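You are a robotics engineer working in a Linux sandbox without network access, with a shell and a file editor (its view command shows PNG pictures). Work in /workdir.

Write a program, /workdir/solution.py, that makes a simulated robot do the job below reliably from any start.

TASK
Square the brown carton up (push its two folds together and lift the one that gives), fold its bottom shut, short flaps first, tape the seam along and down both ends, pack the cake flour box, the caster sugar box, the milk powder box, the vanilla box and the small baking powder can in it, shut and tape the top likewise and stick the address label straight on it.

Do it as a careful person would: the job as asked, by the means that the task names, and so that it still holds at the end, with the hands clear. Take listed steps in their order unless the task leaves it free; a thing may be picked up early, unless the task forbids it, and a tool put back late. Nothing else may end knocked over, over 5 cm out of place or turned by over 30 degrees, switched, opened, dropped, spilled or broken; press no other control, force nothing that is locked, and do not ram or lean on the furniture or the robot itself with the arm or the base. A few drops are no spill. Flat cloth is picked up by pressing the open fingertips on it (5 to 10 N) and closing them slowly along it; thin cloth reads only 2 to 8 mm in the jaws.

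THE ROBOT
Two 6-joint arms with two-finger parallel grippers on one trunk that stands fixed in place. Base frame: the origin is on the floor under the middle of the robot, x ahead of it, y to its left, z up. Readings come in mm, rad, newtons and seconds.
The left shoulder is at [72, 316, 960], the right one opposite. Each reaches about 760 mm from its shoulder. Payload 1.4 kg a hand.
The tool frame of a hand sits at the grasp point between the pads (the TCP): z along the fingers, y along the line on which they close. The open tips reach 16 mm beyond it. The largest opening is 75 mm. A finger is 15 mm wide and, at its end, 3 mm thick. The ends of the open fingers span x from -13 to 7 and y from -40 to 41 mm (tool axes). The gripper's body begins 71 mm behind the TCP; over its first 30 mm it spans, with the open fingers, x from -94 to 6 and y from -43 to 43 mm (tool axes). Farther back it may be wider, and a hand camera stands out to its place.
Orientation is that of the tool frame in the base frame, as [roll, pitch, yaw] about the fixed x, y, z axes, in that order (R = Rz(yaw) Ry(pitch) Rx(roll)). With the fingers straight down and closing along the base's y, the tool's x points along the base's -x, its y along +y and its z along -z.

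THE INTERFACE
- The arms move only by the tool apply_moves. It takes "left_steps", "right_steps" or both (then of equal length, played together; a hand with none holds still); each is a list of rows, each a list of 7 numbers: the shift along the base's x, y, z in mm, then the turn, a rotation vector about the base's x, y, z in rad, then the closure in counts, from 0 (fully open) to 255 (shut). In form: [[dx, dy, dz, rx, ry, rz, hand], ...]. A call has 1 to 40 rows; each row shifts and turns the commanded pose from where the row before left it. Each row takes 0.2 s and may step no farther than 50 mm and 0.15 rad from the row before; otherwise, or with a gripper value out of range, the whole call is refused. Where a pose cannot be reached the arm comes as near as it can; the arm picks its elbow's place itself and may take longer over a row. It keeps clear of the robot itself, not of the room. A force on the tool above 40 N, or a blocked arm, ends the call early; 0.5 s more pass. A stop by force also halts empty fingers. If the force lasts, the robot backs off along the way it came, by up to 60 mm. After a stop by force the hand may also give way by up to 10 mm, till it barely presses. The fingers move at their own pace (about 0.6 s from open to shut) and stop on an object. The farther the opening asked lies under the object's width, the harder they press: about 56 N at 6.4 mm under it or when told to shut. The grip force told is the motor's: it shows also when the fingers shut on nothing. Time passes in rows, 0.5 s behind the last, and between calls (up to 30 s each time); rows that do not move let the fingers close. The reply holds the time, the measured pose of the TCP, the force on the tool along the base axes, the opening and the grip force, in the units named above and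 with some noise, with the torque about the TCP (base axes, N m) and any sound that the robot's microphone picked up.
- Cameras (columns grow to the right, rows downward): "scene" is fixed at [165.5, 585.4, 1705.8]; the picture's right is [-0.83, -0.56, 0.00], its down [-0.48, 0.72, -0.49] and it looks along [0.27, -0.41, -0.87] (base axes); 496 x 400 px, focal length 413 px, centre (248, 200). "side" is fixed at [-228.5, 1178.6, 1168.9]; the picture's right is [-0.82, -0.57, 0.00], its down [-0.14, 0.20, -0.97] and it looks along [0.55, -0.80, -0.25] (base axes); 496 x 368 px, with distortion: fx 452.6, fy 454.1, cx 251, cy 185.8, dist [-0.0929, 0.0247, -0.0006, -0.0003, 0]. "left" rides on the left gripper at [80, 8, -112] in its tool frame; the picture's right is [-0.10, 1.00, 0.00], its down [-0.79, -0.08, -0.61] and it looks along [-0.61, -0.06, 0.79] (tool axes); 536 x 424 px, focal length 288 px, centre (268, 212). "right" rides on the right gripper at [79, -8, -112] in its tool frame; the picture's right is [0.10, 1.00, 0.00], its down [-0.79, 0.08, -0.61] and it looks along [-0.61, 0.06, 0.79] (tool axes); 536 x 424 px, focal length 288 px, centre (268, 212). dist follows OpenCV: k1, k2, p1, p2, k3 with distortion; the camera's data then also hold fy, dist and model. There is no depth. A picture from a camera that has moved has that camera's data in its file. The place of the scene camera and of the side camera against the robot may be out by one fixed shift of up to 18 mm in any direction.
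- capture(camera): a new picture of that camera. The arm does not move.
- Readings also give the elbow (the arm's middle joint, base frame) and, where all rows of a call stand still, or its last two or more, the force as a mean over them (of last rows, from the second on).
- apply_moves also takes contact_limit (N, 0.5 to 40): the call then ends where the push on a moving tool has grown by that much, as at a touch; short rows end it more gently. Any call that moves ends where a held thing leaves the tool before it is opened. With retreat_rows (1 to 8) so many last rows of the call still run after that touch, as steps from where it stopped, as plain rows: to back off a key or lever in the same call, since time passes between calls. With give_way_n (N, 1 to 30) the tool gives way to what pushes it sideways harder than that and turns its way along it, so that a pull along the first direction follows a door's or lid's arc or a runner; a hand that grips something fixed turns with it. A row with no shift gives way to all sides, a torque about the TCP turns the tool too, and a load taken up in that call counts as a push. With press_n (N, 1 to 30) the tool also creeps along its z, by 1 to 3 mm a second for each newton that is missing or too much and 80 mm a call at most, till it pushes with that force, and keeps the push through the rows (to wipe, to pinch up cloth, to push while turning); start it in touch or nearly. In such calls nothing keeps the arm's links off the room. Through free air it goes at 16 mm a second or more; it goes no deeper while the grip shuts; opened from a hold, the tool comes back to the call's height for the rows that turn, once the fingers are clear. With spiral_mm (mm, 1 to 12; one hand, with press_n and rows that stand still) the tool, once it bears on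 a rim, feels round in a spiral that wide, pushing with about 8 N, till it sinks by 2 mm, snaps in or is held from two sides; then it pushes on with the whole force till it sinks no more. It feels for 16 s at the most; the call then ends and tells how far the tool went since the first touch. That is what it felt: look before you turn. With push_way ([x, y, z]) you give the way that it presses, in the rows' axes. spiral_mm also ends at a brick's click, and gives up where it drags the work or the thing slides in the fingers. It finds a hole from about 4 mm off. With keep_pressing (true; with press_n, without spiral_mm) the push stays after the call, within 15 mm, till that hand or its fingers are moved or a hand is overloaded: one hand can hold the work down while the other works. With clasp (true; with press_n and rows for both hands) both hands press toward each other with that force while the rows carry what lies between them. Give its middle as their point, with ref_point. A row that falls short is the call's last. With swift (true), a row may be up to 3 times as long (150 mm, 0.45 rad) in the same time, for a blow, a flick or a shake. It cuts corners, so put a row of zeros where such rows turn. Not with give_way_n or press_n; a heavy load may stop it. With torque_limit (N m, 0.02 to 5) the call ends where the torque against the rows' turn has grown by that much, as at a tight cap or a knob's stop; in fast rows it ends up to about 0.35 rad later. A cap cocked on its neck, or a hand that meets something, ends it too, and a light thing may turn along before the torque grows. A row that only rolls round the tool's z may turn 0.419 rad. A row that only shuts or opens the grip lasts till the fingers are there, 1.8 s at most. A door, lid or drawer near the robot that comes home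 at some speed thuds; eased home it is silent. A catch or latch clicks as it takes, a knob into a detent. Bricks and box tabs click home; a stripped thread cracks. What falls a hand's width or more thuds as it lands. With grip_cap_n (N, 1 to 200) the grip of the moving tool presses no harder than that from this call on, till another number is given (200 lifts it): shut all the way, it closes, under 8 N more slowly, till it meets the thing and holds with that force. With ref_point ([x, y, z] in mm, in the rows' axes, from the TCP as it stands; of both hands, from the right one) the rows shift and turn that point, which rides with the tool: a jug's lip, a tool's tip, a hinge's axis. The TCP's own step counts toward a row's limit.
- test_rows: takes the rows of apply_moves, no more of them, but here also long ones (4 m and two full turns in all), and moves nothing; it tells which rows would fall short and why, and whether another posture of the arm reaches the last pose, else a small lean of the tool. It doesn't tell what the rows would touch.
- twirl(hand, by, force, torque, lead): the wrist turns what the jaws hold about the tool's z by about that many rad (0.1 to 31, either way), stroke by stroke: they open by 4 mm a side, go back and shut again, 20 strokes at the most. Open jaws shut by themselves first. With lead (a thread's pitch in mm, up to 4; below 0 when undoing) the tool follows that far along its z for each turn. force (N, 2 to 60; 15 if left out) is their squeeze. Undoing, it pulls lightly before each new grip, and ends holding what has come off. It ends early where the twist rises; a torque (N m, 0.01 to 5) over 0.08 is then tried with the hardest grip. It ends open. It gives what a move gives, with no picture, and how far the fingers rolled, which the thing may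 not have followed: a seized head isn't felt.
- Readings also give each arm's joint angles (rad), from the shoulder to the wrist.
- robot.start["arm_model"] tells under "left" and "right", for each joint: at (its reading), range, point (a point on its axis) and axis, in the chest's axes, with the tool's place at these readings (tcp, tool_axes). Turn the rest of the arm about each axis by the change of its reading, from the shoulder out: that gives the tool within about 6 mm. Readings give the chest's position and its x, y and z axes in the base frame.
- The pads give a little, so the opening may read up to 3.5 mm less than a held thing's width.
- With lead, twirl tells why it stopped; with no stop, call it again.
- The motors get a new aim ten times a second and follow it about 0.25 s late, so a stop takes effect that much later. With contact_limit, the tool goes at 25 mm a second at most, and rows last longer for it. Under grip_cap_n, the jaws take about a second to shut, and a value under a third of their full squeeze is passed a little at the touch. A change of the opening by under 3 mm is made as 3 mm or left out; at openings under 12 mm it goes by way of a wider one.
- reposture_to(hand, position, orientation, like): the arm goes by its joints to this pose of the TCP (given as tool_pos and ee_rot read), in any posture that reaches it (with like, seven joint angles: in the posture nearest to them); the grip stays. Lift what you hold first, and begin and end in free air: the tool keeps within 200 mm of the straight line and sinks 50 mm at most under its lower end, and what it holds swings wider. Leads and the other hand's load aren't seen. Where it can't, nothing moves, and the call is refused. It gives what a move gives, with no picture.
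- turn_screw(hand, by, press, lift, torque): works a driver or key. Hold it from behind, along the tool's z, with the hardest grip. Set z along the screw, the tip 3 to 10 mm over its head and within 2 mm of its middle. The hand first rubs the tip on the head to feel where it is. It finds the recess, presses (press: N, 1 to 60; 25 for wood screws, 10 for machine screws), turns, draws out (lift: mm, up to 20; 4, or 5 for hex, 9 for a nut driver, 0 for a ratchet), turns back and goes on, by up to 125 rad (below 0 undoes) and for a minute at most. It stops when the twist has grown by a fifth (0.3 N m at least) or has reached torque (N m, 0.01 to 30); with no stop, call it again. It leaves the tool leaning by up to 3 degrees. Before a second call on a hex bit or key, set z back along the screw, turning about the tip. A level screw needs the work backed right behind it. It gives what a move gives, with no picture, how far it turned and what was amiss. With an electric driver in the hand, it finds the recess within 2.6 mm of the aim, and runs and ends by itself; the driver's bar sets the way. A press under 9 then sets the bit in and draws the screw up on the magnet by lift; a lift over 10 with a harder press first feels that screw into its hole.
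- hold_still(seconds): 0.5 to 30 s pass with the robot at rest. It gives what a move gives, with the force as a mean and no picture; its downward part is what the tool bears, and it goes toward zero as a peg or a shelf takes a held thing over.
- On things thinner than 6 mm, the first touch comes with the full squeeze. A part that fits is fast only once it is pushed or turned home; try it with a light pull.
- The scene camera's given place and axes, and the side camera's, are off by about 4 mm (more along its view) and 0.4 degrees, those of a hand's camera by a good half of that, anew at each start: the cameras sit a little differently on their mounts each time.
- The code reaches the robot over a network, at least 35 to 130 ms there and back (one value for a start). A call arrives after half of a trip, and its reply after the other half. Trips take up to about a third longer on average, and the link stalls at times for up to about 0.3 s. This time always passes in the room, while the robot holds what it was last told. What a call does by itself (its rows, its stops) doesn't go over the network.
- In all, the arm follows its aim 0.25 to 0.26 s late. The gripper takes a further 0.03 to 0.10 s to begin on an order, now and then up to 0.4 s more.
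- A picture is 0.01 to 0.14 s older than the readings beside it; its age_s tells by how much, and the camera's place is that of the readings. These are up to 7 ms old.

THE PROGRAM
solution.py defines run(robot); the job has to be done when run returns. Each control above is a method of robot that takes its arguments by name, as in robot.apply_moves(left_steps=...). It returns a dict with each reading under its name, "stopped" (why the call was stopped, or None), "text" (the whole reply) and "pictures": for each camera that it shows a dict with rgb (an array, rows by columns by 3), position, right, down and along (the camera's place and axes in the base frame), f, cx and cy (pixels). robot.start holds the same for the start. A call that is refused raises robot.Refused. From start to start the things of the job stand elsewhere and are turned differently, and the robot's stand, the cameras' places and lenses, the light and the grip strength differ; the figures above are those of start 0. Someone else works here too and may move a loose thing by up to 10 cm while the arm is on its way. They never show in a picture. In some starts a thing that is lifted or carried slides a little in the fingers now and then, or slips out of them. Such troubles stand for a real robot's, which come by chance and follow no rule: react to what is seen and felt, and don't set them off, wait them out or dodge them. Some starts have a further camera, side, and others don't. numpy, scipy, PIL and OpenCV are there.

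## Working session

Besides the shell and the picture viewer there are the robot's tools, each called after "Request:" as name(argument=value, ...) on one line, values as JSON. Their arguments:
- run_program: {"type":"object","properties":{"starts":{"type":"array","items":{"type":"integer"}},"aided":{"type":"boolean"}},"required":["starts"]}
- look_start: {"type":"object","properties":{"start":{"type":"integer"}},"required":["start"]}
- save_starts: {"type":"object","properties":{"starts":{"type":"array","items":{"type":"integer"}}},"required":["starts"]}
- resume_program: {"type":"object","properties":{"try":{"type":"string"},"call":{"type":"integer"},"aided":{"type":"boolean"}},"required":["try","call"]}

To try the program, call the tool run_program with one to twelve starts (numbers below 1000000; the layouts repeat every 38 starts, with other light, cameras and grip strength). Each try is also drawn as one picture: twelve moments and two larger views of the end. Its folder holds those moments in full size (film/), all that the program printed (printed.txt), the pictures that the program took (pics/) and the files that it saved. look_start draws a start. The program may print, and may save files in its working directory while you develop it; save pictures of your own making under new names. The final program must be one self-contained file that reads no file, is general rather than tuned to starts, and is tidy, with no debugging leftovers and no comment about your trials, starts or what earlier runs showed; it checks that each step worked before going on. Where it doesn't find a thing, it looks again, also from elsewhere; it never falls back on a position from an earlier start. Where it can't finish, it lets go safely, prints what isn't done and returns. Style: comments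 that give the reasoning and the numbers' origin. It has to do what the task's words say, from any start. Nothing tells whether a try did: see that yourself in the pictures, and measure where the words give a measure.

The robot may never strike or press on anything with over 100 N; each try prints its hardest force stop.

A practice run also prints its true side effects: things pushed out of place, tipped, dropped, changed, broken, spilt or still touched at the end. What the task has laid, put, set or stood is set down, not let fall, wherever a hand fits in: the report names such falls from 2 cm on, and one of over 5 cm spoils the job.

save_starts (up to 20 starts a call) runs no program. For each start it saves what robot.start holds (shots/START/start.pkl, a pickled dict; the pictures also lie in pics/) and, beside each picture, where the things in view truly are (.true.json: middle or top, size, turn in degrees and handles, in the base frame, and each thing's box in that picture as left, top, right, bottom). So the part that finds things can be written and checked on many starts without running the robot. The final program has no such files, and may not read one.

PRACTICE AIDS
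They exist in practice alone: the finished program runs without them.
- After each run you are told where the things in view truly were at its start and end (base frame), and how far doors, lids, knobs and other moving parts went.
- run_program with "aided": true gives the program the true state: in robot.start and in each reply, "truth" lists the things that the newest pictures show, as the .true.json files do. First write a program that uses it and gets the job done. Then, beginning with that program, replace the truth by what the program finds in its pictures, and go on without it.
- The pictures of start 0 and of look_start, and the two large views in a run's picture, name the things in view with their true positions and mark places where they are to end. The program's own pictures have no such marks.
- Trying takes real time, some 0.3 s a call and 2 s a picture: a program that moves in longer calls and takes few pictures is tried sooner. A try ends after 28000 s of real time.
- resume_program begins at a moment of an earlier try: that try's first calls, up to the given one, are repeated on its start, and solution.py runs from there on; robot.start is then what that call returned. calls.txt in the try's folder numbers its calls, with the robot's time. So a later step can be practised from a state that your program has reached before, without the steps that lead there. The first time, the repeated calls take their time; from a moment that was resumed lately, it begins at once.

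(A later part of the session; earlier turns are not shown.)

```bash
cd /workdir && ls && wc -l src/*.py && cat src/g_job.py
```

```text
__pycache__
build.py
ck.py
crop.py
dev.py
ds.py
ed.py
lagf.py
last.py
lay.py
lg.sh
lint.py
mall.sh
maps.py
maps2.py
mock.py
montage.py
mv.py
old
pics
rec.py
reloc.py
resurvey.py
runs
shots
sol.py
solution.py
src
start0
stub.sh
t1.py
truth.py
v
   214 src/a_base.py
   280 src/b_robot.py
   127 src/b_room.py
   190 src/c_calib.py
   231 src/c_sight.py
   109 src/d_carton.py
    45 src/e_things.py
   101 src/f_poses.py
   226 src/g_job.py
   256 src/h_erect.py
   132 src/i_shut.py
   191 src/j_tape.py
   161 src/k_move.py
   180 src/l_pack.py
    84 src/m_label.py
    58 src/z_run.py
  2585 total
# ----------------------------------------------------------------------------------------------
# The job's footing: what is known of the things, where to look from, and where the work is easiest.
# ----------------------------------------------------------------------------------------------
CARTON, TAPE_GUN, ADDRESS, LABEL_FEEDER = "carton", "tape gun", "address label", "label feeder"
PARKED = {hand: (vec(330, 470 * s, 990), pointing(20, 10 * s)) for hand, s in SIDE.items()}
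SURE = 0.45      # a merit above what chance gives
EASY = 10.0      # a margin (see Job.ease) that leaves nothing to wish for
ENOUGH = 3.0     # and one that will do
# Changes to a viewpoint that is out of reach: swing round the target, height (degrees), distance, roll.
VIEW_CHANGES = sorted(product((0, 15, -15, 35, -35), (45, 55, 35, 65), (0, -50, 60, -110), (0, 30, -30)),
                      key=lambda c: abs(c[0]) + abs(c[1] - 45) + abs(c[2]) / 5 + abs(c[3]) / 3)


class Work:
    """Key poses of a piece of work, as stages {hand: pose}, for each of its choices; earlier ones are preferred.

    A stage may name the carton as it then stands, for the hands' bodies to clear. touches names what the fingers may touch.
    """

    def __init__(self, stages, *choices, touches=(), width=8.0):
        self.stages, self.choices, self.touches, self.width = stages, list(product(*choices)), touches, width


class Job(Robot):
    def __init__(self, link):
        super().__init__(link)
        self.things = {}
        self.table_edge = None
        self.gun_home = None     # where the tape gun lay at first
        self.gun_rest = None     # and where it lies between the strips
        self.packed = []
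        self.hold = None         # the pose, in tool axes, of the gun or the label in the right hand

    carton = property(lambda self: self.things[CARTON])

    def note(self, name, thing):
        self.things[name], self.room.things[name] = thing, thing.boxes()

    def forget(self, name):
        del self.room.things[name]
        return self.things.pop(name)

    def viewpoint(self, hand, target, swing, far, others):
        """A free pose that has the target 20 degrees off the fingers, in the middle of the picture's clear part."""
        bearing = azimuth(vec(60, 300 * SIDE[hand], 0) - target) + 14 + swing
        for more_swing, height, farther, roll in VIEW_CHANGES:
            way = rot(Z, bearing + more_swing) @ vec(cosd(height), 0, sind(height))
            pose = with_point(target + (far + farther) * way, frame(-way, x=-Z) @ rot(Z, roll) @ rot(Y, 20), vec(80, 8 * SIDE[hand], -112))
            if self.arm[hand].room(pose) > 0.08 and self.room.clearance(arm_balls(hand, joints_for(hand, *pose)[0], 0), others) > 35:
                return pose
        raise Trouble(f"the {hand} camera finds no place to look from")

    def pictures(self, target, hands, swing=0.0, far=400.0):
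        goals = {hand: PARKED[hand] for hand in SIDE if self.arm[hand].held is None}
        others = None
        for hand in hands:
            goals[hand] = self.viewpoint(hand, target, swing, far, others)
            others = self.arm[hand].balls(joints_for(hand, *goals[hand])[0])
        self.travel(goals)
        # Shut jaws hide the least; they are shut only here, where nothing can get between them.
        self.grip({hand: SHUT for hand in hands}, wait=4 if any(self.arm[hand].width > 3 for hand in hands) else 1)
        return [self.look(hand) for hand in hands]

    def locate(self, name, *guesses, hands=SIDE):
        """Find a thing where it is expected; failing that, in any of the guessed states round there, from more sides."""
        guesses = guesses or (self.things[name],)
        self.note(name, guesses[0])
        hands, others, views = [hand for hand in hands if self.arm[hand].held is None], bulk_of(self.things, name), []
        for swing, far in ((0, 400), (-35, 480), (35, 480)):
            views += self.pictures(guesses[0].p + 20 * Z, hands, swing, far)
            thing, sure = found(guesses[0], views, others, grid(36, 36, 6), range(-12, 13, 3))
            if sure < SURE:
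                thing, sure = max((found(guess, views, others, grid(130, 130, 8), range(-48, 49, 4)) for guess in guesses),
                                  key=lambda fit: fit[1])
            if sure >= SURE:
                self.note(name, thing)
                return thing
        raise Trouble(f"the {name} is not to be seen")

    def confirm(self, name, *hands):
        """A last look from close by: someone may have moved the thing while the hands were on their way."""
        others = bulk_of(self.things, name)
        thing, views = fitted(self.things[name], (2, 2, 2, 0, 0, 1), [self.look(hand) for hand in hands], others)
        if merit(thing, views, others) < 0.25:
            raise Trouble(f"the {name} is not where it was")

    def confirm_hold(self):
        self.look(RIGHT)

    def approach(self, goals, name=CARTON, still=()):
        """Go to the poses from which a step begins; an idle hand keeps out of the way."""
        self.travel({**PARKED, **goals})
        hands = [hand for hand in goals if hand not in still]
        self.settle(*hands, tries=2)
        self.confirm(name, *hands)

    def ease(self, stages, touches=(), width=8.0, floor=-np.inf):
        """The least margin at these stages: in mm to the things, and in hundredths of a radian to the joints' ends."""
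        postures = [{hand: joints_for(hand, *stage[hand][:2], self.arm[hand].offset) for hand in SIDE if hand in stage} for stage in stages]
        least, boxes = min(100 * room for posture in postures for _, room in posture.values()), self.room.boxes((CARTON, *touches))
        for stage, posture in zip(stages, postures):
            if least <= floor:
                break
            arms = [arm_balls(hand, q, width) for hand, (q, _) in posture.items()]
            balls = np.vstack(arms)
            least = min(least, gaps(balls, boxes).min())
            if len(arms) == 2:
                least = min(least, apartness(*arms) - 20)    # the robot itself keeps its arms some 20 mm apart
            if CARTON in stage:
                # The balls enclose the bodies generously, and a flap gives way.
                least = min(least, gaps(balls[balls[:, 3] > 0], stage[CARTON].boxes()).min() + 8)
        return least

    def best_choice(self, work, thing, floor=-np.inf):
        best = floor, work.choices[0]
        for choice in work.choices:
            ease = self.ease(work.stages(thing, *choice), work.touches, work.width, best[0])
            best = max(best, (ease, choice), key=lambda pair: pair[0])
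            if ease >= EASY:
                break
        return best

    def choose(self, work, thing=None):
        ease, choice = self.best_choice(work, thing or self.carton)
        if ease < -ENOUGH:
            raise Trouble("the hands have no room for the next step")
        return choice

    def suits(self, works, carton):
        return all(self.best_choice(work, carton, 0)[0] >= ENOUGH for work in works)

    def best_place(self, works, places):
        """Of (carton, cost) pairs, the carton that leaves these works the widest margins; None if none will do."""
        best, chosen = np.exp(ENOUGH / 4), None
        for carton, cost in sorted(places, key=lambda place: place[1]):
            for work in works:
                if cost < best:
                    cost += np.exp(-min(self.best_choice(work, carton, -4 * np.log(best - cost))[0], 2 * EASY) / 4)
            if cost < best - 1e-6:
                best, chosen = cost, carton
        return chosen

    def standing_place(self, works, later, carton, headings=range(95, 131, 5)):
        """The best place for these works, and if it can be for the later ones too.

        The erect carton is to stand all on the table, with room to turn: its corners lie 138 mm out.
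        """
        places = []
        for x, y in product(range(370, 491, 12), range(-100, 181, 20)):
            gap = self.room.clearance(np.array([[x, y, TABLE + 4, 138]]), but=(CARTON, "table"))
            for heading in headings:
                inside = x - LONG / 2 * abs(cosd(heading)) - WIDE / 2 * sind(heading) - self.table_edge
                way = np.linalg.norm(carton.p[:2] - (x, y)) + 2 * abs(heading - azimuth(carton.along))
                places.append((carton.put(x, y, heading), np.exp(-gap / 8) + np.exp(-(inside + 15) / 8) + way / 3000))
        place = self.best_place([*later, *works], places) or self.best_place(works, places)
        require(place, "there is no place on the table where the arms can do the next step")
        return place

    def withdraw(self):
        """Let go of any flap, and back off whichever way is the freest."""
        self.relax()
        for hand, arm in self.arm.items():
            if self.room.clearance(arm.balls()) < 25:
                if arm.held is None:
                    self.grip({hand: jaws(arm.width + 20 * (arm.grip == SHUT and arm.width > 1))})
                back = -arm.aim[1][:, 2]
                ways = [shifted(arm.aim, far * unit(way)) for far in (70, 40, 15) for way in (back, back + Z, Z)]
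                self.lead(hand, max(ways, key=lambda pose: min(self.room.clearance(arm.balls(joints_for(hand, *pose)[0])),
                                                               1000 * arm.room(pose))), speed=60)

    def attempt(self, what, step, look_again=None, done=lambda: False, tries=3):
        """Do a step, which raises Trouble unless it sees its result; after trouble, back off, look and try again.

        Unless told otherwise, it is the carton that is looked for.
        """
        for _ in range(tries):
            try:
                return step()
            except Trouble as trouble:
                print(f"While trying to {what}: {trouble}.")
                self.withdraw()
                (look_again or (lambda: self.locate(CARTON)))()
                if done():
                    return None
        raise Trouble(f"could not {what}")


def look_round(job):
    """Calibrate the arms, and find all things on the table."""
    calibration = survey(job)
    seen_by = {hand: [view for view in calibration.views if view.hand == hand] for hand in SIDE}
    middle = [view for view in calibration.views if abs(view.p[1]) < 260]

    heights = {}

    def search(name, thing, views, shifts, turns, least=SURE):
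        views, others, heights[name] = list(views), bulk_of(job.things, name), thing.p[2]
        for swing in (0, -40, 40, None):
            guess, sure = found(thing, views, others, shifts, turns)
            if sure >= least:
                return job.note(name, guess)
            require(swing is not None, f"the {name} is not to be seen")
            views += job.pictures(guess.p if swing else thing.p, [LEFT if thing.p[1] > 0 else RIGHT], swing, 480)

    search("leaflet", LEAFLET, middle, grid(160, 180, 8), range(-27, 28, 3))
    search(CARTON, flat_carton(), middle, grid(160, 200, 8), range(-36, 37, 3))
    search("board", BOARD, seen_by[RIGHT], grid(130, 130, 8), range(-24, 25, 3), 0.38)
    for name in (FLOUR, SUGAR, MILK, VANILLA):
        search(name, GOODS[name], seen_by[LEFT], grid(260, 260, 8), range(0, 180, 10))
    calibration.refine(job.things, heights)
    for arm in job.arm.values():
        arm.aim = arm.pose()
    for name, thing in job.things.items():
        job.note(name, thing)
    search(CAN, GOODS[CAN], seen_by[LEFT], grid(260, 260, 4), [0])
    search("tray", TRAY, seen_by[LEFT], grid(170, 170, 8), range(0, 180, 4))
    board = job.things["board"]
    for name, thing in ((TAPE_GUN, GUN), (ADDRESS, LABEL), (LABEL_FEEDER, FEEDER)):
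        search(name, thing.at(vec(*board.p[:2], thing.p[2]), board.R), seen_by[RIGHT], grid(130, 130, 6), range(-12, 13, 3))
    job.gun_home = job.things[TAPE_GUN]

    # The table reaches at least as far as the things on it do, but for a corner that may overhang.
    nearest = min(box.corners()[:, 0].min() for name in (CARTON, "board", "tray") for box in job.things[name].boxes()) + 20
    views = job.pictures(vec(nearest - 50, 0, TABLE), [LEFT], -70, 460) + job.pictures(vec(nearest - 50, 0, TABLE), [RIGHT], 42, 460)
    edge, sure = found(TABLE_EDGE.at(vec(nearest - 70, 0, TABLE), np.eye(3)), views, bulk_of(job.things, None), grid(80, 0, 4), (-2, 0, 2))
    job.table_edge = edge.p[0] if sure >= SURE else nearest
```

```bash
cd /workdir && cat src/j_tape.py
```

```text
# ----------------------------------------------------------------------------------------------
# Taping. The left hand holds the carton while the gun comes up the right end and along the seam.
# The left end is out of the gun's reach, so the carton is turned round for a second strip.
# ----------------------------------------------------------------------------------------------
GUN_WEIGHT = 4.3    # N, as the arm reads it; it acts 10 mm ahead of the gun's middle
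GUN_BALLS = np.vstack([rod(HANDLE - 62 * X, HANDLE + 58 * X, 16, 6), rod(ROLL, ROLL, 60, 1), rod((100, -30, 0), (100, -30, 0), 32, 1),
                       rod(ROLLER - 16 * Z, ROLLER + 16 * Z, 14, 3)])
GUN_JAWS = 50


def grip_gun(job, grasp):
    arm = job.arm[RIGHT]
    arm.grip = jaws(GUN_JAWS)
    job.approach({RIGHT: shifted(grasp, 70 * Z)}, TAPE_GUN)
    job.lead(RIGHT, shifted(grasp, 30 * Z), wait=1)
    job.settle(RIGHT, tries=2)
    job.lead(RIGHT, grasp, speed=80, wait=1)
    job.grip({RIGHT: SHUT}, wait=5)
    require(18 < arm.width < 25, "the fingers missed the gun's handle")


def release_gun(job, gun):
    job.grip({RIGHT: jaws(GUN_JAWS)}, wait=3)
    job.arm[RIGHT].held = None
    job.shift(RIGHT, 80 * Z)
    return job.locate(TAPE_GUN, gun, hands=[RIGHT])


def gun_slide(gun, goal):
    """The gun's places on its way to the goal, turning about the roll."""
    turn, start, end = azimuth(gun.R.T @ goal.R[:, 0]), gun.p + gun.R @ ROLL, goal.p + goal.R @ ROLL
    places = [(start + share * (end - start), rot(Z, share * turn) @ gun.R) for share in np.linspace(0, 1, 7)]
    return [gun.at(roll - R @ ROLL, R) for roll, R in places]


def slide_gun(job, goal):
    gun = job.things[TAPE_GUN]
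    grip_gun(job, gun_pivot_grasp(gun))
    job.lead(RIGHT, *map(gun_pivot_grasp, gun_slide(gun, goal)[1:]), speed=80, wait=2)
    require(gun_lies_at(release_gun(job, goal), goal), "the gun did not come along")


def gun_lies_at(gun, goal):
    return np.linalg.norm((gun.p - goal.p)[:2]) < 18 and abs(azimuth(gun.R.T @ goal.R[:, 0])) < 8


def ready_gun(job):
    """As the gun lies, the wrist cannot take it the way round that taping needs: turn it, and well out of the carton's way."""
    gun, board, places = job.things[TAPE_GUN], job.things["board"], []
    for turn, ahead, right in product(range(-30, -76, -5), range(-30, 91, 15), range(0, 81, 10)):
        R = rot(Z, turn) @ gun.R
        goal = gun.at(gun.p + gun.R @ (ROLL + vec(ahead, -right, 0)) - R @ ROLL, R)
        way = np.vstack([carried(GUN_BALLS, place.p, place.R) for place in gun_slide(gun, goal)[2:]])
        on_board = np.abs((goal.p + R @ ROLLER - board.p) @ board.R)[:2] < (165, 135)
        if on_board.all() and job.room.clearance(way, but=(TAPE_GUN, CARTON, "board", "table")) > 6:
            places.append((goal, (170 - ahead - right) / 400 - turn / 1000))
    grasps = Work(lambda goal: [{RIGHT: shifted(grasp(goal), height * Z)} for grasp in (gun_grasp, gun_pivot_grasp) for height in (0, 75)],
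                  touches=(TAPE_GUN, "board", "table"), width=GUN_JAWS)
    job.gun_rest = job.best_place([grasps], places)
    require(job.gun_rest, "there is no room to turn the tape gun")
    slide_gun(job, job.gun_rest)


def have_gun(job, hold):
    arm, job.hold = job.arm[RIGHT], hold
    arm.load, arm.touch, arm.held = (GUN_WEIGHT, hold[0] + hold[1] @ (10 * X)), hold[0] + hold[1] @ ROLLER, carried(GUN_BALLS, *hold)


def take_gun(job):
    grip_gun(job, gun_grasp(job.things[TAPE_GUN]))
    have_gun(job, hold_of(job.forget(TAPE_GUN), job.arm[RIGHT].pose()))
    job.shift(RIGHT, 70 * Z, speed=60, wait=2)
    job.confirm_hold()


def put_gun_down(job):
    arm, pose = job.arm[RIGHT], holding(job.gun_rest, job.hold)
    job.travel({RIGHT: shifted(pose, 70 * Z)})
    job.lead(RIGHT, shifted(pose, 14 * Z), wait=1)
    job.settle(RIGHT, tries=2)
    job.lead(RIGHT, shifted(pose, -2 * Z), speed=40, wait=1)
    arm.load = 0.0, 0 * Z
    job.lead(RIGHT, pose, speed=40, wait=1)
    release_gun(job, job.gun_rest)


STRADDLE = Work(lambda carton, lean: [{LEFT: astride(carton, height, lean)} for height in (0, 70)], (35, 42))
# The roller's way, as (along the seam, over the top, rake): to the end wall, up it, and round the corner in
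# the air, since it would leap off the corner; then onto the top, along it, and up till the tape is cut.
TO_WALL, ON_WALL, UP_WALL = (-150, -52, -35), (-125, -52, -35), (-125, -27, -35)
ROUND_CORNER = (-127, -24, -35), (-138, -4, -30), (-132, 22, -15), (-100, 24, 5)
STRIP_END = 50
STRIP = Work(lambda carton: [{RIGHT: gun_grasp(gun_on(carton, *place))} for place in
                             (TO_WALL, UP_WALL, *ROUND_CORNER[2:], (STRIP_END, 10, 10), (STRIP_END - 12, 112, -20))], touches=(TAPE_GUN,))
TAPING = [STRADDLE, STRIP]


def hold_shut(job):
    """A fingertip on each long flap, 55 mm from its crease; the jaws close as the flaps go down."""
    carton, arm, (lean,) = job.carton, job.arm[LEFT], job.choose(STRADDLE)
    rest = min((carton.flaps[UP, NEAR] + carton.flaps[UP, FAR]) / 2, 80)

    def stage(angle, force, above=0.0):
        return (*astride(carton, 55 * cosd(angle) + CARD * (sind(angle) - 1) + above, lean), -force * Z,
                jaws(2 * (FLAP - 55 * sind(angle) + CARD * cosd(angle))))

    arm.grip, arm.touch = OPEN, TOE
    job.approach({LEFT: stage(rest, 0, 34)[:2], RIGHT: job.arm[RIGHT].aim}, still=(RIGHT,))
    job.lead(LEFT, stage(rest, 0), speed=60, wait=1)
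    job.lead(LEFT, *(stage(rest + share * (90 - rest), 14 * share * sind(rest + share * (90 - rest))) for share in np.linspace(0.2, 1, 5)),
             stage(90, 17), speed=30, wait=2)
    job.note(CARTON, carton.folded(near=90, far=90, left=90, right=90))
    require(arm.point(TOE)[2] < carton.top[2] + 7, "the long flaps did not go down")


def run_strip(job):
    carton, left, right = job.carton, job.arm[LEFT], job.arm[RIGHT]
    aside = 0.0

    def roller(place, inward=0.0, down=0.0):
        return *holding(gun_on(carton, *place, aside), job.hold), inward * carton.along - down * Z

    def braced(force):
        return *left.aim, -17 * Z - force * carton.along

    job.travel({RIGHT: roller(TO_WALL)[:2]})
    job.settle(RIGHT, tries=2)
    # The tape takes on a wall from 4.5 N and on the top from 3 N; the joints' friction may swallow 3 N more.
    job.follow({RIGHT: [roller(ON_WALL), roller(ON_WALL, 7.5)], LEFT: [braced(0), braced(4)]}, speed=40, wait=2)
    job.lead(RIGHT, roller(UP_WALL, 7.5, -0.5), speed=40, wait=1)
    job.follow({RIGHT: [roller(place) for place in ROUND_CORNER], LEFT: [braced(0)] * 4}, speed=60, wait=1)
    job.lead(RIGHT, roller((-100, 6, 5)), speed=40, wait=1)
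    down = 8.0
    job.lead(RIGHT, roller((-100, 10, 5), 0, down), speed=40, wait=2)
    for along in (-60, -15, STRIP_END):
        if along == STRIP_END:
            # By now the tape holds the flaps, and the left hand is in the gun's way.
            job.lead(LEFT, (*left.aim, 0 * Z), shifted(left.aim, 40 * (Z + carton.along)), speed=100)
            job.travel({LEFT: PARKED[LEFT]})
        aside -= 0.7 * (right.point(right.touch) - carton.top) @ carton.away
        down = np.clip(down + 0.7 * (7 - GUN_WEIGHT - right.force[2]), 6, 13)
        job.lead(RIGHT, roller((along, 10, 10), 1, down), speed=60, wait=2)
    job.lead(RIGHT, *(roller(place) for place in ((STRIP_END, 12, 10), (STRIP_END, 46, 0), (STRIP_END - 12, 112, -20))), speed=100, wait=1)


def tape_on(views, points, across, normal):
    """For each point of a line on the card, whether there is tape: it is far less blue than the card 44 mm to either side."""
    shown = np.zeros(len(points), bool)
    for view in views:
        pixels = view.project(points[:, None] + np.outer((-14, -8, 8, 14, -48, -40, 40, 48), across))
        red, _, blue = np.moveaxis(cv2.remap(cv2.blur(view.rgb, (3, 3)), np.float32(pixels), None, cv2.INTER_LINEAR) + 10.0, -1, 0)
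        blueness = np.log(blue / red)
        facing = unit(view.p - points[0]) @ normal > 0.2
        shown |= facing & view.shows(pixels).all(1) & (np.median(blueness[:, 4:], 1) - np.median(blueness[:, :4], 1) > 0.15)
    return shown


def check_strip(job):
    """The strip is to run from 40 mm down the right end to beyond the middle of the top."""
    carton, views = job.carton, []
    corner = carton.top - (LONG / 2 + CARD) * carton.along
    for swing in (45, 10):
        views += job.pictures(corner + 100 * carton.along, [RIGHT], swing, 390)
        on_top = tape_on(views, corner + np.outer(range(10, 131, 10), carton.along), carton.away, Z)
        on_wall = tape_on(views, corner - np.outer(range(12, 41, 7), Z), carton.away, -carton.along)
        if on_top.all() and on_wall.all():
            break
    if on_top.mean() > 0.5:
        job.note(CARTON, carton.but(taped=(*carton.taped, UP)))
    require(on_top.all() and on_wall.all(), "the tape has not taken everywhere")


def tape_right_half(job, later):
    arrange(job, TAPING, later)
    job.attempt("take the tape gun", lambda: take_gun(job), lambda: job.locate(TAPE_GUN, hands=[RIGHT]))
    try:
        hold_shut(job)
        run_strip(job)
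    except Trouble:
        job.withdraw()
        raise
    finally:
        put_gun_down(job)
    check_strip(job)
    job.locate(CARTON)


def tape_seam(job, later):
    job.attempt("tape the seam", lambda: tape_right_half(job, []))
    turn_round(job, job.standing_place(TAPING, later, job.carton))
    job.attempt("tape the seam's other half", lambda: tape_right_half(job, later))
```

```bash
cd /workdir && cat src/a_base.py src/b_robot.py
```

```text
from copy import copy
from functools import cached_property
from itertools import product

import cv2
import numpy as np
from scipy.linalg import block_diag
from scipy.sparse.csgraph import dijkstra
from scipy.spatial.distance import cdist
from scipy.spatial.transform import Rotation

# ----------------------------------------------------------------------------------------------
# Geometry. Lengths in mm; a pose is (point, rotation matrix) in the base frame.
# ----------------------------------------------------------------------------------------------
X, Y, Z = np.eye(3)
LEFT, RIGHT = "left", "right"
SIDE = {LEFT: 1, RIGHT: -1}
OTHER = {LEFT: RIGHT, RIGHT: LEFT}


class Trouble(Exception):
    """A step could not be brought about; the message says which."""


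def require(good, otherwise):
    if not good:
        raise Trouble(otherwise)


def vec(*values):
    return np.array(values, float)


def unit(v):
    return np.asarray(v, float) / np.linalg.norm(v)


def sind(degrees):
    return np.sin(np.radians(degrees))


def cosd(degrees):
    return np.cos(np.radians(degrees))


def azimuth(v):
    return np.degrees(np.arctan2(v[1], v[0]))


def turned(rotvec):
    return cv2.Rodrigues(np.asarray(rotvec, float))[0]


def rot(axis, degrees):
    return turned(unit(axis) * np.radians(degrees))


def rotvec(R):
    return Rotation.from_matrix(R).as_rotvec()


def cross(a, b):
    return vec(a[1] * b[2] - a[2] * b[1], a[2] * b[0] - a[0] * b[2], a[0] * b[1] - a[1] * b[0])


def frame(z, x=None, y=None):
    """Axes with z as given, and x (or y) as near to the given direction as it can be."""
    z = unit(z)
    if y is None:
        y = cross(z, x)
    x = unit(cross(y, z))
    return np.column_stack([x, cross(z, x), z])


# ----------------------------------------------------------------------------------------------
# The arms. robot.start["arm_model"], turned back to all joints at zero, gives these figures.
# ----------------------------------------------------------------------------------------------
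JOINT_RANGE = np.array([[-2.583, 3.019], [-1.536, 2.059], [0.035, 3.054],
                        [-1.536, 1.536], [0.035, 3.107], [-2.059, 2.059]])
UPPER_ARM, FOREARM, FOREARM_KINK, WRIST_LINK = 264.0, np.hypot(245, 60), np.arctan2(60, 245), 74.0
WRIST_TO_TCP = vec(44, 0, 166.3)
JOINT_LEVER = vec(400, 400, 330, 230, 170, 110)    # about how far a radian of each joint moves the hand


def chain(hand, q):
    """Tool pose at joint angles q, and a point on each joint's axis with that axis."""
    s = SIDE[hand]
    out, across = vec(np.cos(q[0]), -s * np.sin(q[0]), 0), vec(s * np.sin(q[0]), np.cos(q[0]), 0)

    def leaning(angle):
        return out * np.sin(angle) + Z * np.cos(angle)

    foot = vec(60, 300 * s, 960)
    shoulder = foot + 20 * out
    elbow = shoulder + UPPER_ARM * leaning(q[1])
    knuckle = elbow + FOREARM * leaning(q[1] + q[2] - FOREARM_KINK)
    link, normal = leaning(q[1] + q[2] + q[3]), leaning(q[1] + q[2] + q[3] + np.pi / 2)
    wrist = knuckle + WRIST_LINK * link
    z = link * np.sin(q[4]) - s * across * np.cos(q[4])
    x = normal * np.cos(q[5]) - s * cross(z, normal) * np.sin(q[5])
    R = np.column_stack([x, cross(z, x), z])
    points = np.array([foot, shoulder, elbow, knuckle, wrist, wrist])
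    axes = np.array([-s * Z, across, across, across, -s * normal, -s * z])
    return wrist + R @ WRIST_TO_TCP, R, points, axes


def pose_at(hand, q):
    return chain(hand, q)[:2]


def joints_for(hand, p, R, offset=0.0):
    """Joint angles for a tool pose, and the room (rad) from their readings to the nearest limit; < 0: no reach."""
    s = SIDE[hand]
    wrist = p - R @ WRIST_TO_TCP - vec(60, 300 * s, 960)
    azimuth = np.arctan2(wrist[1], wrist[0])
    out = vec(np.cos(azimuth), np.sin(azimuth), 0)
    z = R[:, 2]
    pitch = np.arctan2(z @ out, z[2])
    if pitch < -1:
        pitch += 2 * np.pi
    normal = out * np.cos(pitch) - Z * np.sin(pitch)
    r, h = wrist @ out - 20 - WRIST_LINK * np.sin(pitch), wrist[2] - WRIST_LINK * np.cos(pitch)
    span = np.hypot(r, h)
    bend = np.arccos(np.clip((span ** 2 - UPPER_ARM ** 2 - FOREARM ** 2) / (2 * UPPER_ARM * FOREARM), -1, 1))
    q2 = np.arctan2(r, h) - np.arctan2(FOREARM * np.sin(bend), UPPER_ARM + FOREARM * np.cos(bend))
    q3 = bend + FOREARM_KINK
    q = vec(-s * azimuth, q2, q3, pitch - q2 - q3, np.arccos(np.clip(-s * (z @ cross(Z, out)), -1, 1)),
            -s * np.arctan2(-(R[:, 1] @ normal), R[:, 0] @ normal))
    # The last 8 mm before the arm is stretched straight count as out of reach.
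    stretch = (UPPER_ARM + FOREARM - 8 - span) / 100
    return q, min((q - offset - JOINT_RANGE[:, 0]).min(), (JOINT_RANGE[:, 1] - q + offset).min(), stretch)


def torques(hand, q, force, at):
    """Joint torques (N m) from a force (N) at a point given in tool axes."""
    p, R, points, axes = chain(hand, q)
    return np.einsum("ij,ij->i", np.cross((p + R @ at - points) / 1000, force), axes)


def own_weight(hand, q):
    """Joint torques (N m) from the links' weight; the masses (kg) are those usual for such an arm."""
    p, R, points, axes = chain(hand, q)
    links = [(1.24, (points[1] + points[2]) / 2), (0.85, (points[2] + points[3]) / 2),
             (0.46, 0.2 * points[3] + 0.8 * points[4]), (0.35, points[4] + 35 * R[:, 2]),
             (0.70, p + R @ vec(-40, 0, -85))]
    total = np.zeros(6)
    for k, (mass, centre) in enumerate(links):
        lever = (centre - points[:k + 2]) / 1000
        total[:k + 2] += 9.81 * mass * (lever[:, 0] * axes[:k + 2, 1] - lever[:, 1] * axes[:k + 2, 0])
    return total


class View:
    """A hand's picture, without the rows that its gripper fills, and the pose of its camera (axes: right, down, along)."""

    def __init__(self, picture):
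        self.rgb = np.array(picture["rgb"][:296])
        self.p = vec(*picture["position"])
        self.R = Rotation.from_matrix(np.array([picture["right"], picture["down"], picture["along"]]).T).as_matrix()
        self.f = picture["f"]
        # Pixel centres lie at whole numbers here, half a pixel off the camera's own count.
        self.centre = vec(picture["cx"], picture["cy"]) - 0.5
        self.free = np.ones(self.rgb.shape[:2], bool)
        self.colour_maps = {}

    def project(self, points):
        local = (np.asarray(points) - self.p) @ self.R
        return self.centre + self.f * local[..., :2] / np.maximum(local[..., 2:], 1.0)

    def rays(self, pixels):
        flat = (np.asarray(pixels, float) - self.centre) / self.f
        return np.concatenate([flat, np.ones(flat.shape[:-1] + (1,))], -1) @ self.R.T

    def shows(self, pixels):
        u, v = np.moveaxis(np.round(pixels).astype(int), -1, 0)
        rows, columns = self.free.shape
        inside = (u > 2) & (u < columns - 3) & (v > 2) & (v < rows - 3)
        return inside & self.free[v * inside, u * inside]

    @cached_property
    def gradients(self):
        """Slopes to the right and downward, of log brightness and two colour contrasts: free of the exposure."""
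        logs = np.log(cv2.GaussianBlur(self.rgb.astype(np.float32), (0, 0), 0.6) + 20)
        planes = logs @ np.float32([[1 / 3, 1, 0], [1 / 3, -1, 1], [1 / 3, 0, -1]])
        return [cv2.Scharr(planes, -1, *way, scale=1 / 32) * self.free[..., None] for way in ((1, 0), (0, 1))]

    def gradients_at(self, pixels):
        return np.concatenate([cv2.remap(g, np.float32(pixels), None, cv2.INTER_LINEAR) for g in self.gradients], -1)

    @cached_property
    def edge_maps(self):
        """For eight directions, at half size: the strongest such edge within 4 pixels, less what is usual there."""
        maps, gradients = [], np.concatenate([cv2.blur(g, (2, 2)) for g in self.gradients], -1)
        for angle in np.arange(8) * np.pi / 8:
            near = cv2.dilate(edge_strength(gradients, np.float32([-np.sin(angle), np.cos(angle)])), np.ones((6, 6)))
            near = cv2.GaussianBlur(near, (0, 0), 1.5)[::2, ::2]
            maps.append(np.pad((near - cv2.blur(near, (21, 21))) * self.free[::2, ::2], 1))
        return np.array(maps)

    def half_size(self, pixels):
        """Rows and columns in the maps, which are of half the size and have a border of zeros."""
        last = (vec(*self.free.shape[::-1]) + 1) // 2 + 1
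        return tuple(np.moveaxis(np.clip(pixels / 2 + 1.5, 0, last).astype(int), -1, 0)[::-1])

    def near_edges(self, pixels, directions):
        return self.edge_maps[(np.round(directions * 8 / np.pi).astype(int) % 8, *self.half_size(pixels))]

    def coloured(self, pixels, hue, saturation):
        """How much more of a colour there is at these pixels than all round them. Colour casts shift hues by 12 degrees."""
        if hue not in self.colour_maps:
            h, s, v = np.moveaxis(cv2.cvtColor(self.rgb.astype(np.float32) / 255, cv2.COLOR_RGB2HSV), -1, 0)
            like = (np.abs((h - hue + 180) % 360 - 180) < 18) * np.clip((s - saturation) / 0.15, 0, 1) * (v > 0.15) * self.free
            self.colour_maps[hue] = np.pad((cv2.blur(like, (5, 5)) - cv2.blur(like, (121, 121)))[::2, ::2], 1)
        return self.colour_maps[hue][self.half_size(pixels)]
# ----------------------------------------------------------------------------------------------
# Moving the soft arms to true poses.
# ----------------------------------------------------------------------------------------------
# A joint comes to rest this far behind its command (measured on free moves, rad).
FRICTION_LAG = np.radians([0.35, 0.75, 0.9, 0.85, 0.8, 0.65])
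# Motor torque for each radian of lag (N m), from the lag under known loads.
STIFFNESS = vec(80, 80, 80, 10, 10, 10)
# Give of the gears between a motor and its link (rad for each N m), from bundle-adjusted pictures.
GEAR_GIVE = np.radians([0.04, 0.04, 0.04, 0.35, 0.8, 0.5])
OPEN, SHUT = 0, 255


def jaws(width):
    """The closure in counts for an opening in mm."""
    return int(round(255 * (1 - np.clip(width, 0, 75) / 75)))


class Arm:
    """What is known of one arm: how its true joints differ from the read ones, and its command."""

    def __init__(self, hand, reading):
        self.hand = hand
        self.offset = np.zeros(6)    # true minus read joint angles, found from pictures
        self.give = GEAR_GIVE.copy()
        self.mount = np.zeros(6)     # error of the camera's stated place (mm) and turn (rad), tool axes
        self.bias = np.zeros(6)      # lag that friction and load don't explain, learnt while moving
        self.way = np.zeros(6)       # the direction in which each joint moved last
        self.load = (0.0, np.zeros(3))    # weight (N) in the hand and its centre in tool axes
        self.held = None             # its shape, as balls in tool axes
        self.push = np.zeros(3)      # force (N) that it is to exert
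        self.touch = vec(-3, 0, 16)  # the point, in tool axes, with which it does so
        self.grip = jaws(reading[hand + "_grip_width"])
        self.read(reading)
        self.command = self.read_pose
        self.aim = self.pose()

    def read(self, reading):
        h = self.hand
        self.read_pose = (vec(*reading[h + "_tool_pos"]), Rotation.from_euler("xyz", reading[h + "_ee_rot"]).as_matrix())
        self.q = joints_for(h, *self.read_pose)[0]
        self.force = vec(*reading.get(h + "_mean force", reading[h + "_contact_force"]))
        self.twist = vec(*reading[h + "_torque"])
        self.width = reading[h + "_grip_width"]

    def load_torque(self, q):
        return torques(self.hand, q, -self.load[0] * Z, self.load[1]) - torques(self.hand, q, self.push, self.touch)

    def true_minus_read(self, q):
        return self.offset + self.give * (own_weight(self.hand, q) + self.load_torque(q))

    def pose(self):
        """The true pose of the tool."""
        return pose_at(self.hand, self.q + self.true_minus_read(self.q))

    def point(self, in_tool):
        p, R = self.pose()
        return p + R @ in_tool

    def reading_for(self, pose):
        """The joint readings at which the tool truly has this pose."""
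        q = joints_for(self.hand, *pose)[0]
        return q - self.true_minus_read(q)

    def room(self, pose):
        return joints_for(self.hand, *pose[:2], self.offset)[1]

    def balls(self, q=None):
        return arm_balls(self.hand, joints_for(self.hand, *self.aim)[0] if q is None else q, self.width, self.held)

    def command_for(self, q):
        return q + self.bias + self.way * FRICTION_LAG - self.load_torque(q) / STIFFNESS


def row(a, b):
    """The row that leads from one command (point, axes, closure) to the next."""
    return [*map(float, b[0] - a[0]), *map(float, rotvec(b[1] @ a[1].T)), int(round(b[2]))]


def between(a, b, t):
    return a[0] + (b[0] - a[0]) * t, turned(rotvec(b[1] @ a[1].T) * t) @ a[1]


def distance(a, b):
    return max(np.linalg.norm(a[0] - b[0]), 250 * np.linalg.norm(rotvec(a[1] @ b[1].T)))


def spaced(way, count=None):
    """Evenly spaced postures along a way through joint space, some 30 mm apart unless a count is given."""
    gone = np.r_[0, np.cumsum(np.linalg.norm(np.diff(way, axis=0) * JOINT_LEVER, axis=1) + 1e-6)]
    at = np.linspace(0, gone[-1], 1 + (count or int(gone[-1] / 30) + 1))[1:]
    return np.column_stack([np.interp(at, gone, joint) for joint in np.transpose(way)])


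class Robot:
    """Both arms, moved along true poses."""

    def __init__(self, link):
        self.link = link
        self.arm = {hand: Arm(hand, link.start) for hand in SIDE}
        self.reading = link.start
        self.room = Room()

    def send(self, commands, **options):
        """Play up to 40 commands, each a row, for one hand or both."""
        rows = {hand + "_steps": list(map(row, [self.arm[hand].command, *steps], steps)) for hand, steps in commands.items()}
        try:
            self.reading = self.link.apply_moves(**rows, **options)
        except self.link.Refused as refusal:
            for hand in commands:
                self.arm[hand].aim = self.arm[hand].pose()
            raise Trouble(f"the robot refused a move ({refusal})") from None
        for arm in self.arm.values():
            arm.read(self.reading)
        short = self.reading["stopped"] or "out of reach" in self.reading["text"] and "a move fell short"
        for hand, steps in commands.items():
            arm = self.arm[hand]
            arm.command, arm.grip = steps[-1][:2], steps[-1][2]
            if short:
                # The robot has then set its command to the pose that it reached.
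                arm.command, arm.aim, arm.push = arm.read_pose, arm.pose(), 0 * Z
        require(not short, short)

    def follow(self, paths, speed=150.0, wait=0, **options):
        """Lead the hands through their lists of waypoints (of equal length) in straight lines.

        A waypoint is a pose, to which the force that the hand is to exert and then its closure may
        be added. speed is in mm/s, a radian of turn counting as 250 mm. wait rows stand still at the end.
        """
        points = {hand: [] for hand in paths}
        last = {hand: (*self.arm[hand].aim, self.arm[hand].push, self.arm[hand].grip) for hand in paths}
        for step in zip(*paths.values()):
            far = max(distance(point, last[hand]) for hand, point in zip(paths, step))
            count = max(1, int(np.ceil(far / min(0.2 * speed, 32.0) - 0.1)))
            for hand, point in zip(paths, step):
                a, b = last[hand], (*point, *last[hand][len(point):])
                points[hand] += [(*between(a, b, t), a[2] + (b[2] - a[2]) * t, a[3] + (b[3] - a[3]) * t)
                                 for t in np.arange(1, count + 1) / count]
                last[hand] = b
        for hand in paths:
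            for point in points[hand]:
                if self.arm[hand].room(point[:2]) < -0.03:
                    raise Trouble(f"the {hand} arm cannot reach {np.round(point[0])}")
        commands = {}
        for hand in paths:
            arm = self.arm[hand]
            turning_point = arm.reading_for(arm.aim)
            commands[hand] = []
            for p, R, push, grip in points[hand] + points[hand][-1:] * wait:
                arm.aim, arm.push = (p, R), push
                q = arm.reading_for(arm.aim)
                # The allowance for friction swings over as a joint turns back, within 0.4 degrees.
                arm.way = np.clip(arm.way + (q - turning_point) / 0.0035, -1, 1)
                turning_point = q
                commands[hand].append((*pose_at(hand, np.clip(arm.command_for(q), *(JOINT_RANGE + [0.01, -0.01]).T)), grip))
        self.play(commands, **options)

    def play(self, commands, **options):
        """Send commanded poses (and closures), splitting steps over the limits of 50 mm and 0.15 rad."""
        steps = {hand: [self.arm[hand].command] for hand in commands}
        for ends in zip(*commands.values()):
            starts = [steps[hand][-1] for hand in commands]
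            parts = int(max(max(np.linalg.norm(b[0] - a[0]) / 49, np.linalg.norm(rotvec(b[1] @ a[1].T)) / 0.148)
                            for a, b in zip(starts, ends))) + 1
            for hand, a, b in zip(commands, starts, ends):
                steps[hand] += [(*between(a, b, (k + 1) / parts), (*b, self.arm[hand].grip)[2]) for k in range(parts)]
        for first in range(1, max(map(len, steps.values())), 40):
            self.send({hand: steps[hand][first:first + 40] for hand in steps}, **options)

    def lead(self, hand, *waypoints, **options):
        self.follow({hand: waypoints}, **options)

    def lead_both(self, *stages, **options):
        """Each stage holds a waypoint for either hand."""
        self.follow({hand: [stage[hand] for stage in stages] for hand in SIDE}, **options)

    def shift(self, hand, by, **options):
        self.lead(hand, shifted(self.arm[hand].aim, by), **options)

    def swing(self, goals, **options):
        """Turn all joints evenly to the goals, which keeps them within their ranges."""
        ways = {hand: np.linspace(*(joints_for(hand, *end)[0] for end in (self.arm[hand].aim, goal)), 7)[1:] for hand, goal in goals.items()}
        self.follow({hand: [pose_at(hand, q) for q in way] for hand, way in ways.items()}, **options)

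    def travel(self, goals, speed=220.0, **options):
        """Take hands to their goals by free ways: together if they stay apart, else one after the other."""
        goals = {hand: goal for hand, goal in goals.items() if distance(goal, self.arm[hand].aim) > 0.5}
        if len(goals) == 2:
            ways = {hand: self.room.route(self.arm[hand], goal, None) for hand, goal in goals.items()}
            count = max(len(spaced(way)) for way in ways.values())
            ways = {hand: spaced(way, count) for hand, way in ways.items()}
            apart = [apartness(self.arm[LEFT].balls(a), self.arm[RIGHT].balls(b)) for a, b in zip(ways[LEFT], ways[RIGHT])]
            if min(apart) >= min(35, apart[0] - 2, apart[-1] - 2):
                return self.follow({hand: [pose_at(hand, q) for q in way] for hand, way in ways.items()}, speed, **options)
        # The hand whose goal lies farther from the other hand goes first.
        for hand in sorted(goals, key=lambda h: -apartness(self.arm[h].balls(joints_for(h, *goals[h][:2])[0]), self.arm[OTHER[h]].balls())):
            way = spaced(self.room.route(self.arm[hand], goals[hand], self.arm[OTHER[hand]].balls()))
            self.follow({hand: [pose_at(hand, q) for q in way]}, speed, **options)

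    def settle(self, *hands, within=1.5, tries=3):
        """In free air: nudge the joints that friction has left off their aim."""
        for _ in range(tries):
            commands = {}
            for hand in hands:
                arm = self.arm[hand]
                p, R = arm.pose()
                if max(np.linalg.norm(p - arm.aim[0]), 120 * np.linalg.norm(rotvec(R @ arm.aim[1].T))) < within:
                    continue
                q = arm.reading_for(arm.aim)
                error = q - arm.q
                off = np.abs(error) > np.radians([0.1, 0.12, 0.12, 0.25, 0.25, 0.4])
                onward = off & (error * arm.way > 0)
                arm.bias = np.clip(arm.bias + np.where(onward, 0.9 * error, 0.4 * error * off), -0.06, 0.06)
                arm.way = np.where(off & ~onward, 0.8 * np.sign(error), arm.way)
                commands[hand] = [pose_at(hand, arm.command_for(q))] * 2
            if not commands:
                return
            self.play(commands)

    def catch_up(self, hands, axes, within=3.0):
        """Under load the hands trail their aims: aim beyond by what is still missing along these axes."""
        arms = [self.arm[hand] for hand in hands]
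        goals = [arm.aim[0] + arm.aim[1] @ arm.touch for arm in arms]
        for _ in range(2):
            missing = np.array([(goal - arm.point(arm.touch)) * axes for goal, arm in zip(goals, arms)])
            if np.linalg.norm(missing, axis=1).max() > within:
                self.follow({arm.hand: [shifted(arm.aim, by)] for arm, by in zip(arms, np.clip(0.8 * missing, -12, 12))}, speed=30, wait=2)

    def relax(self):
        """Both hands at once stop pushing and stay where they are; one alone would let the other lunge."""
        self.lead_both({hand: (*arm.pose(), 0 * Z) for hand, arm in self.arm.items()}, speed=40, wait=1)

    def grip(self, closures, wait=2, **options):
        for hand, closure in closures.items():
            self.arm[hand].grip = closure
        self.play({hand: [self.arm[hand].command] * wait for hand in closures}, **options)

    def pause(self, seconds):
        self.link.hold_still(seconds=seconds)

    def look(self, hand):
        """A picture from a hand's camera, placed by the arm's true pose."""
        arm = self.arm[hand]
        view = View(self.link.capture(camera=hand)["pictures"][hand])
        p, R = arm.read_pose
        view.hand, view.q, view.torque = hand, arm.q, own_weight(hand, arm.q) + arm.load_torque(arm.q)
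        view.on_tool = R.T @ (view.p - p), R.T @ view.R
        place(view, arm)
        other = self.arm[OTHER[hand]]
        view.free = clear_of_fingers(view.rgb.shape[:2], arm.width) & clear_of(view, other.balls() + [0, 0, 0, 14])
        if arm.held is not None:
            view.free &= clear_of(view, carried(arm.held, *arm.pose()))
        return view


def place(view, arm, play=0.0):
    """Set a hand picture's pose from its joint readings; play is an extra turn of each joint."""
    p, R = pose_at(view.hand, view.q + arm.offset + arm.give * view.torque + play)
    view.p = p + R @ (view.on_tool[0] + arm.mount[:3])
    view.R = R @ turned(arm.mount[3:]) @ view.on_tool[1]
    # How far the camera may yet be shifted and turned: by the joints' play, and by 1 mm and 0.1 degrees more.
    by_play = camera_slopes(view)[0] * PLAY_SPREAD
    view.doubt = by_play @ by_play.T + np.diag(np.repeat([1, np.radians(0.1)], 3) ** 2)


def clear_of_fingers(shape, width):
    """Where a hand's picture is not hidden by its own gripper (outlines read off such pictures)."""
    hidden = np.zeros(shape, np.uint8)
    inward = 2.0 * (75 - width) / 2
    for side in (-1, 1):
        outline = [(76 - inward, 156), (58 - inward, 172), (58 - 1.3 * inward, 300), (250 - 2.2 * inward, 300)]
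        cv2.fillConvexPoly(hidden, np.int32([(268 + side * u, v) for u, v in outline]), 1)
    return hidden == 0


def clear_of(view, balls):
    hidden = np.zeros(view.free.shape, np.uint8)
    for pixel, depth, radius in zip(view.project(balls[:, :3]), (balls[:, :3] - view.p) @ view.R[:, 2], balls[:, 3]):
        if depth > radius + 20:
            cv2.circle(hidden, np.int32(pixel).tolist(), int(1.15 * view.f * radius / depth), 1, -1)
    return hidden == 0
```

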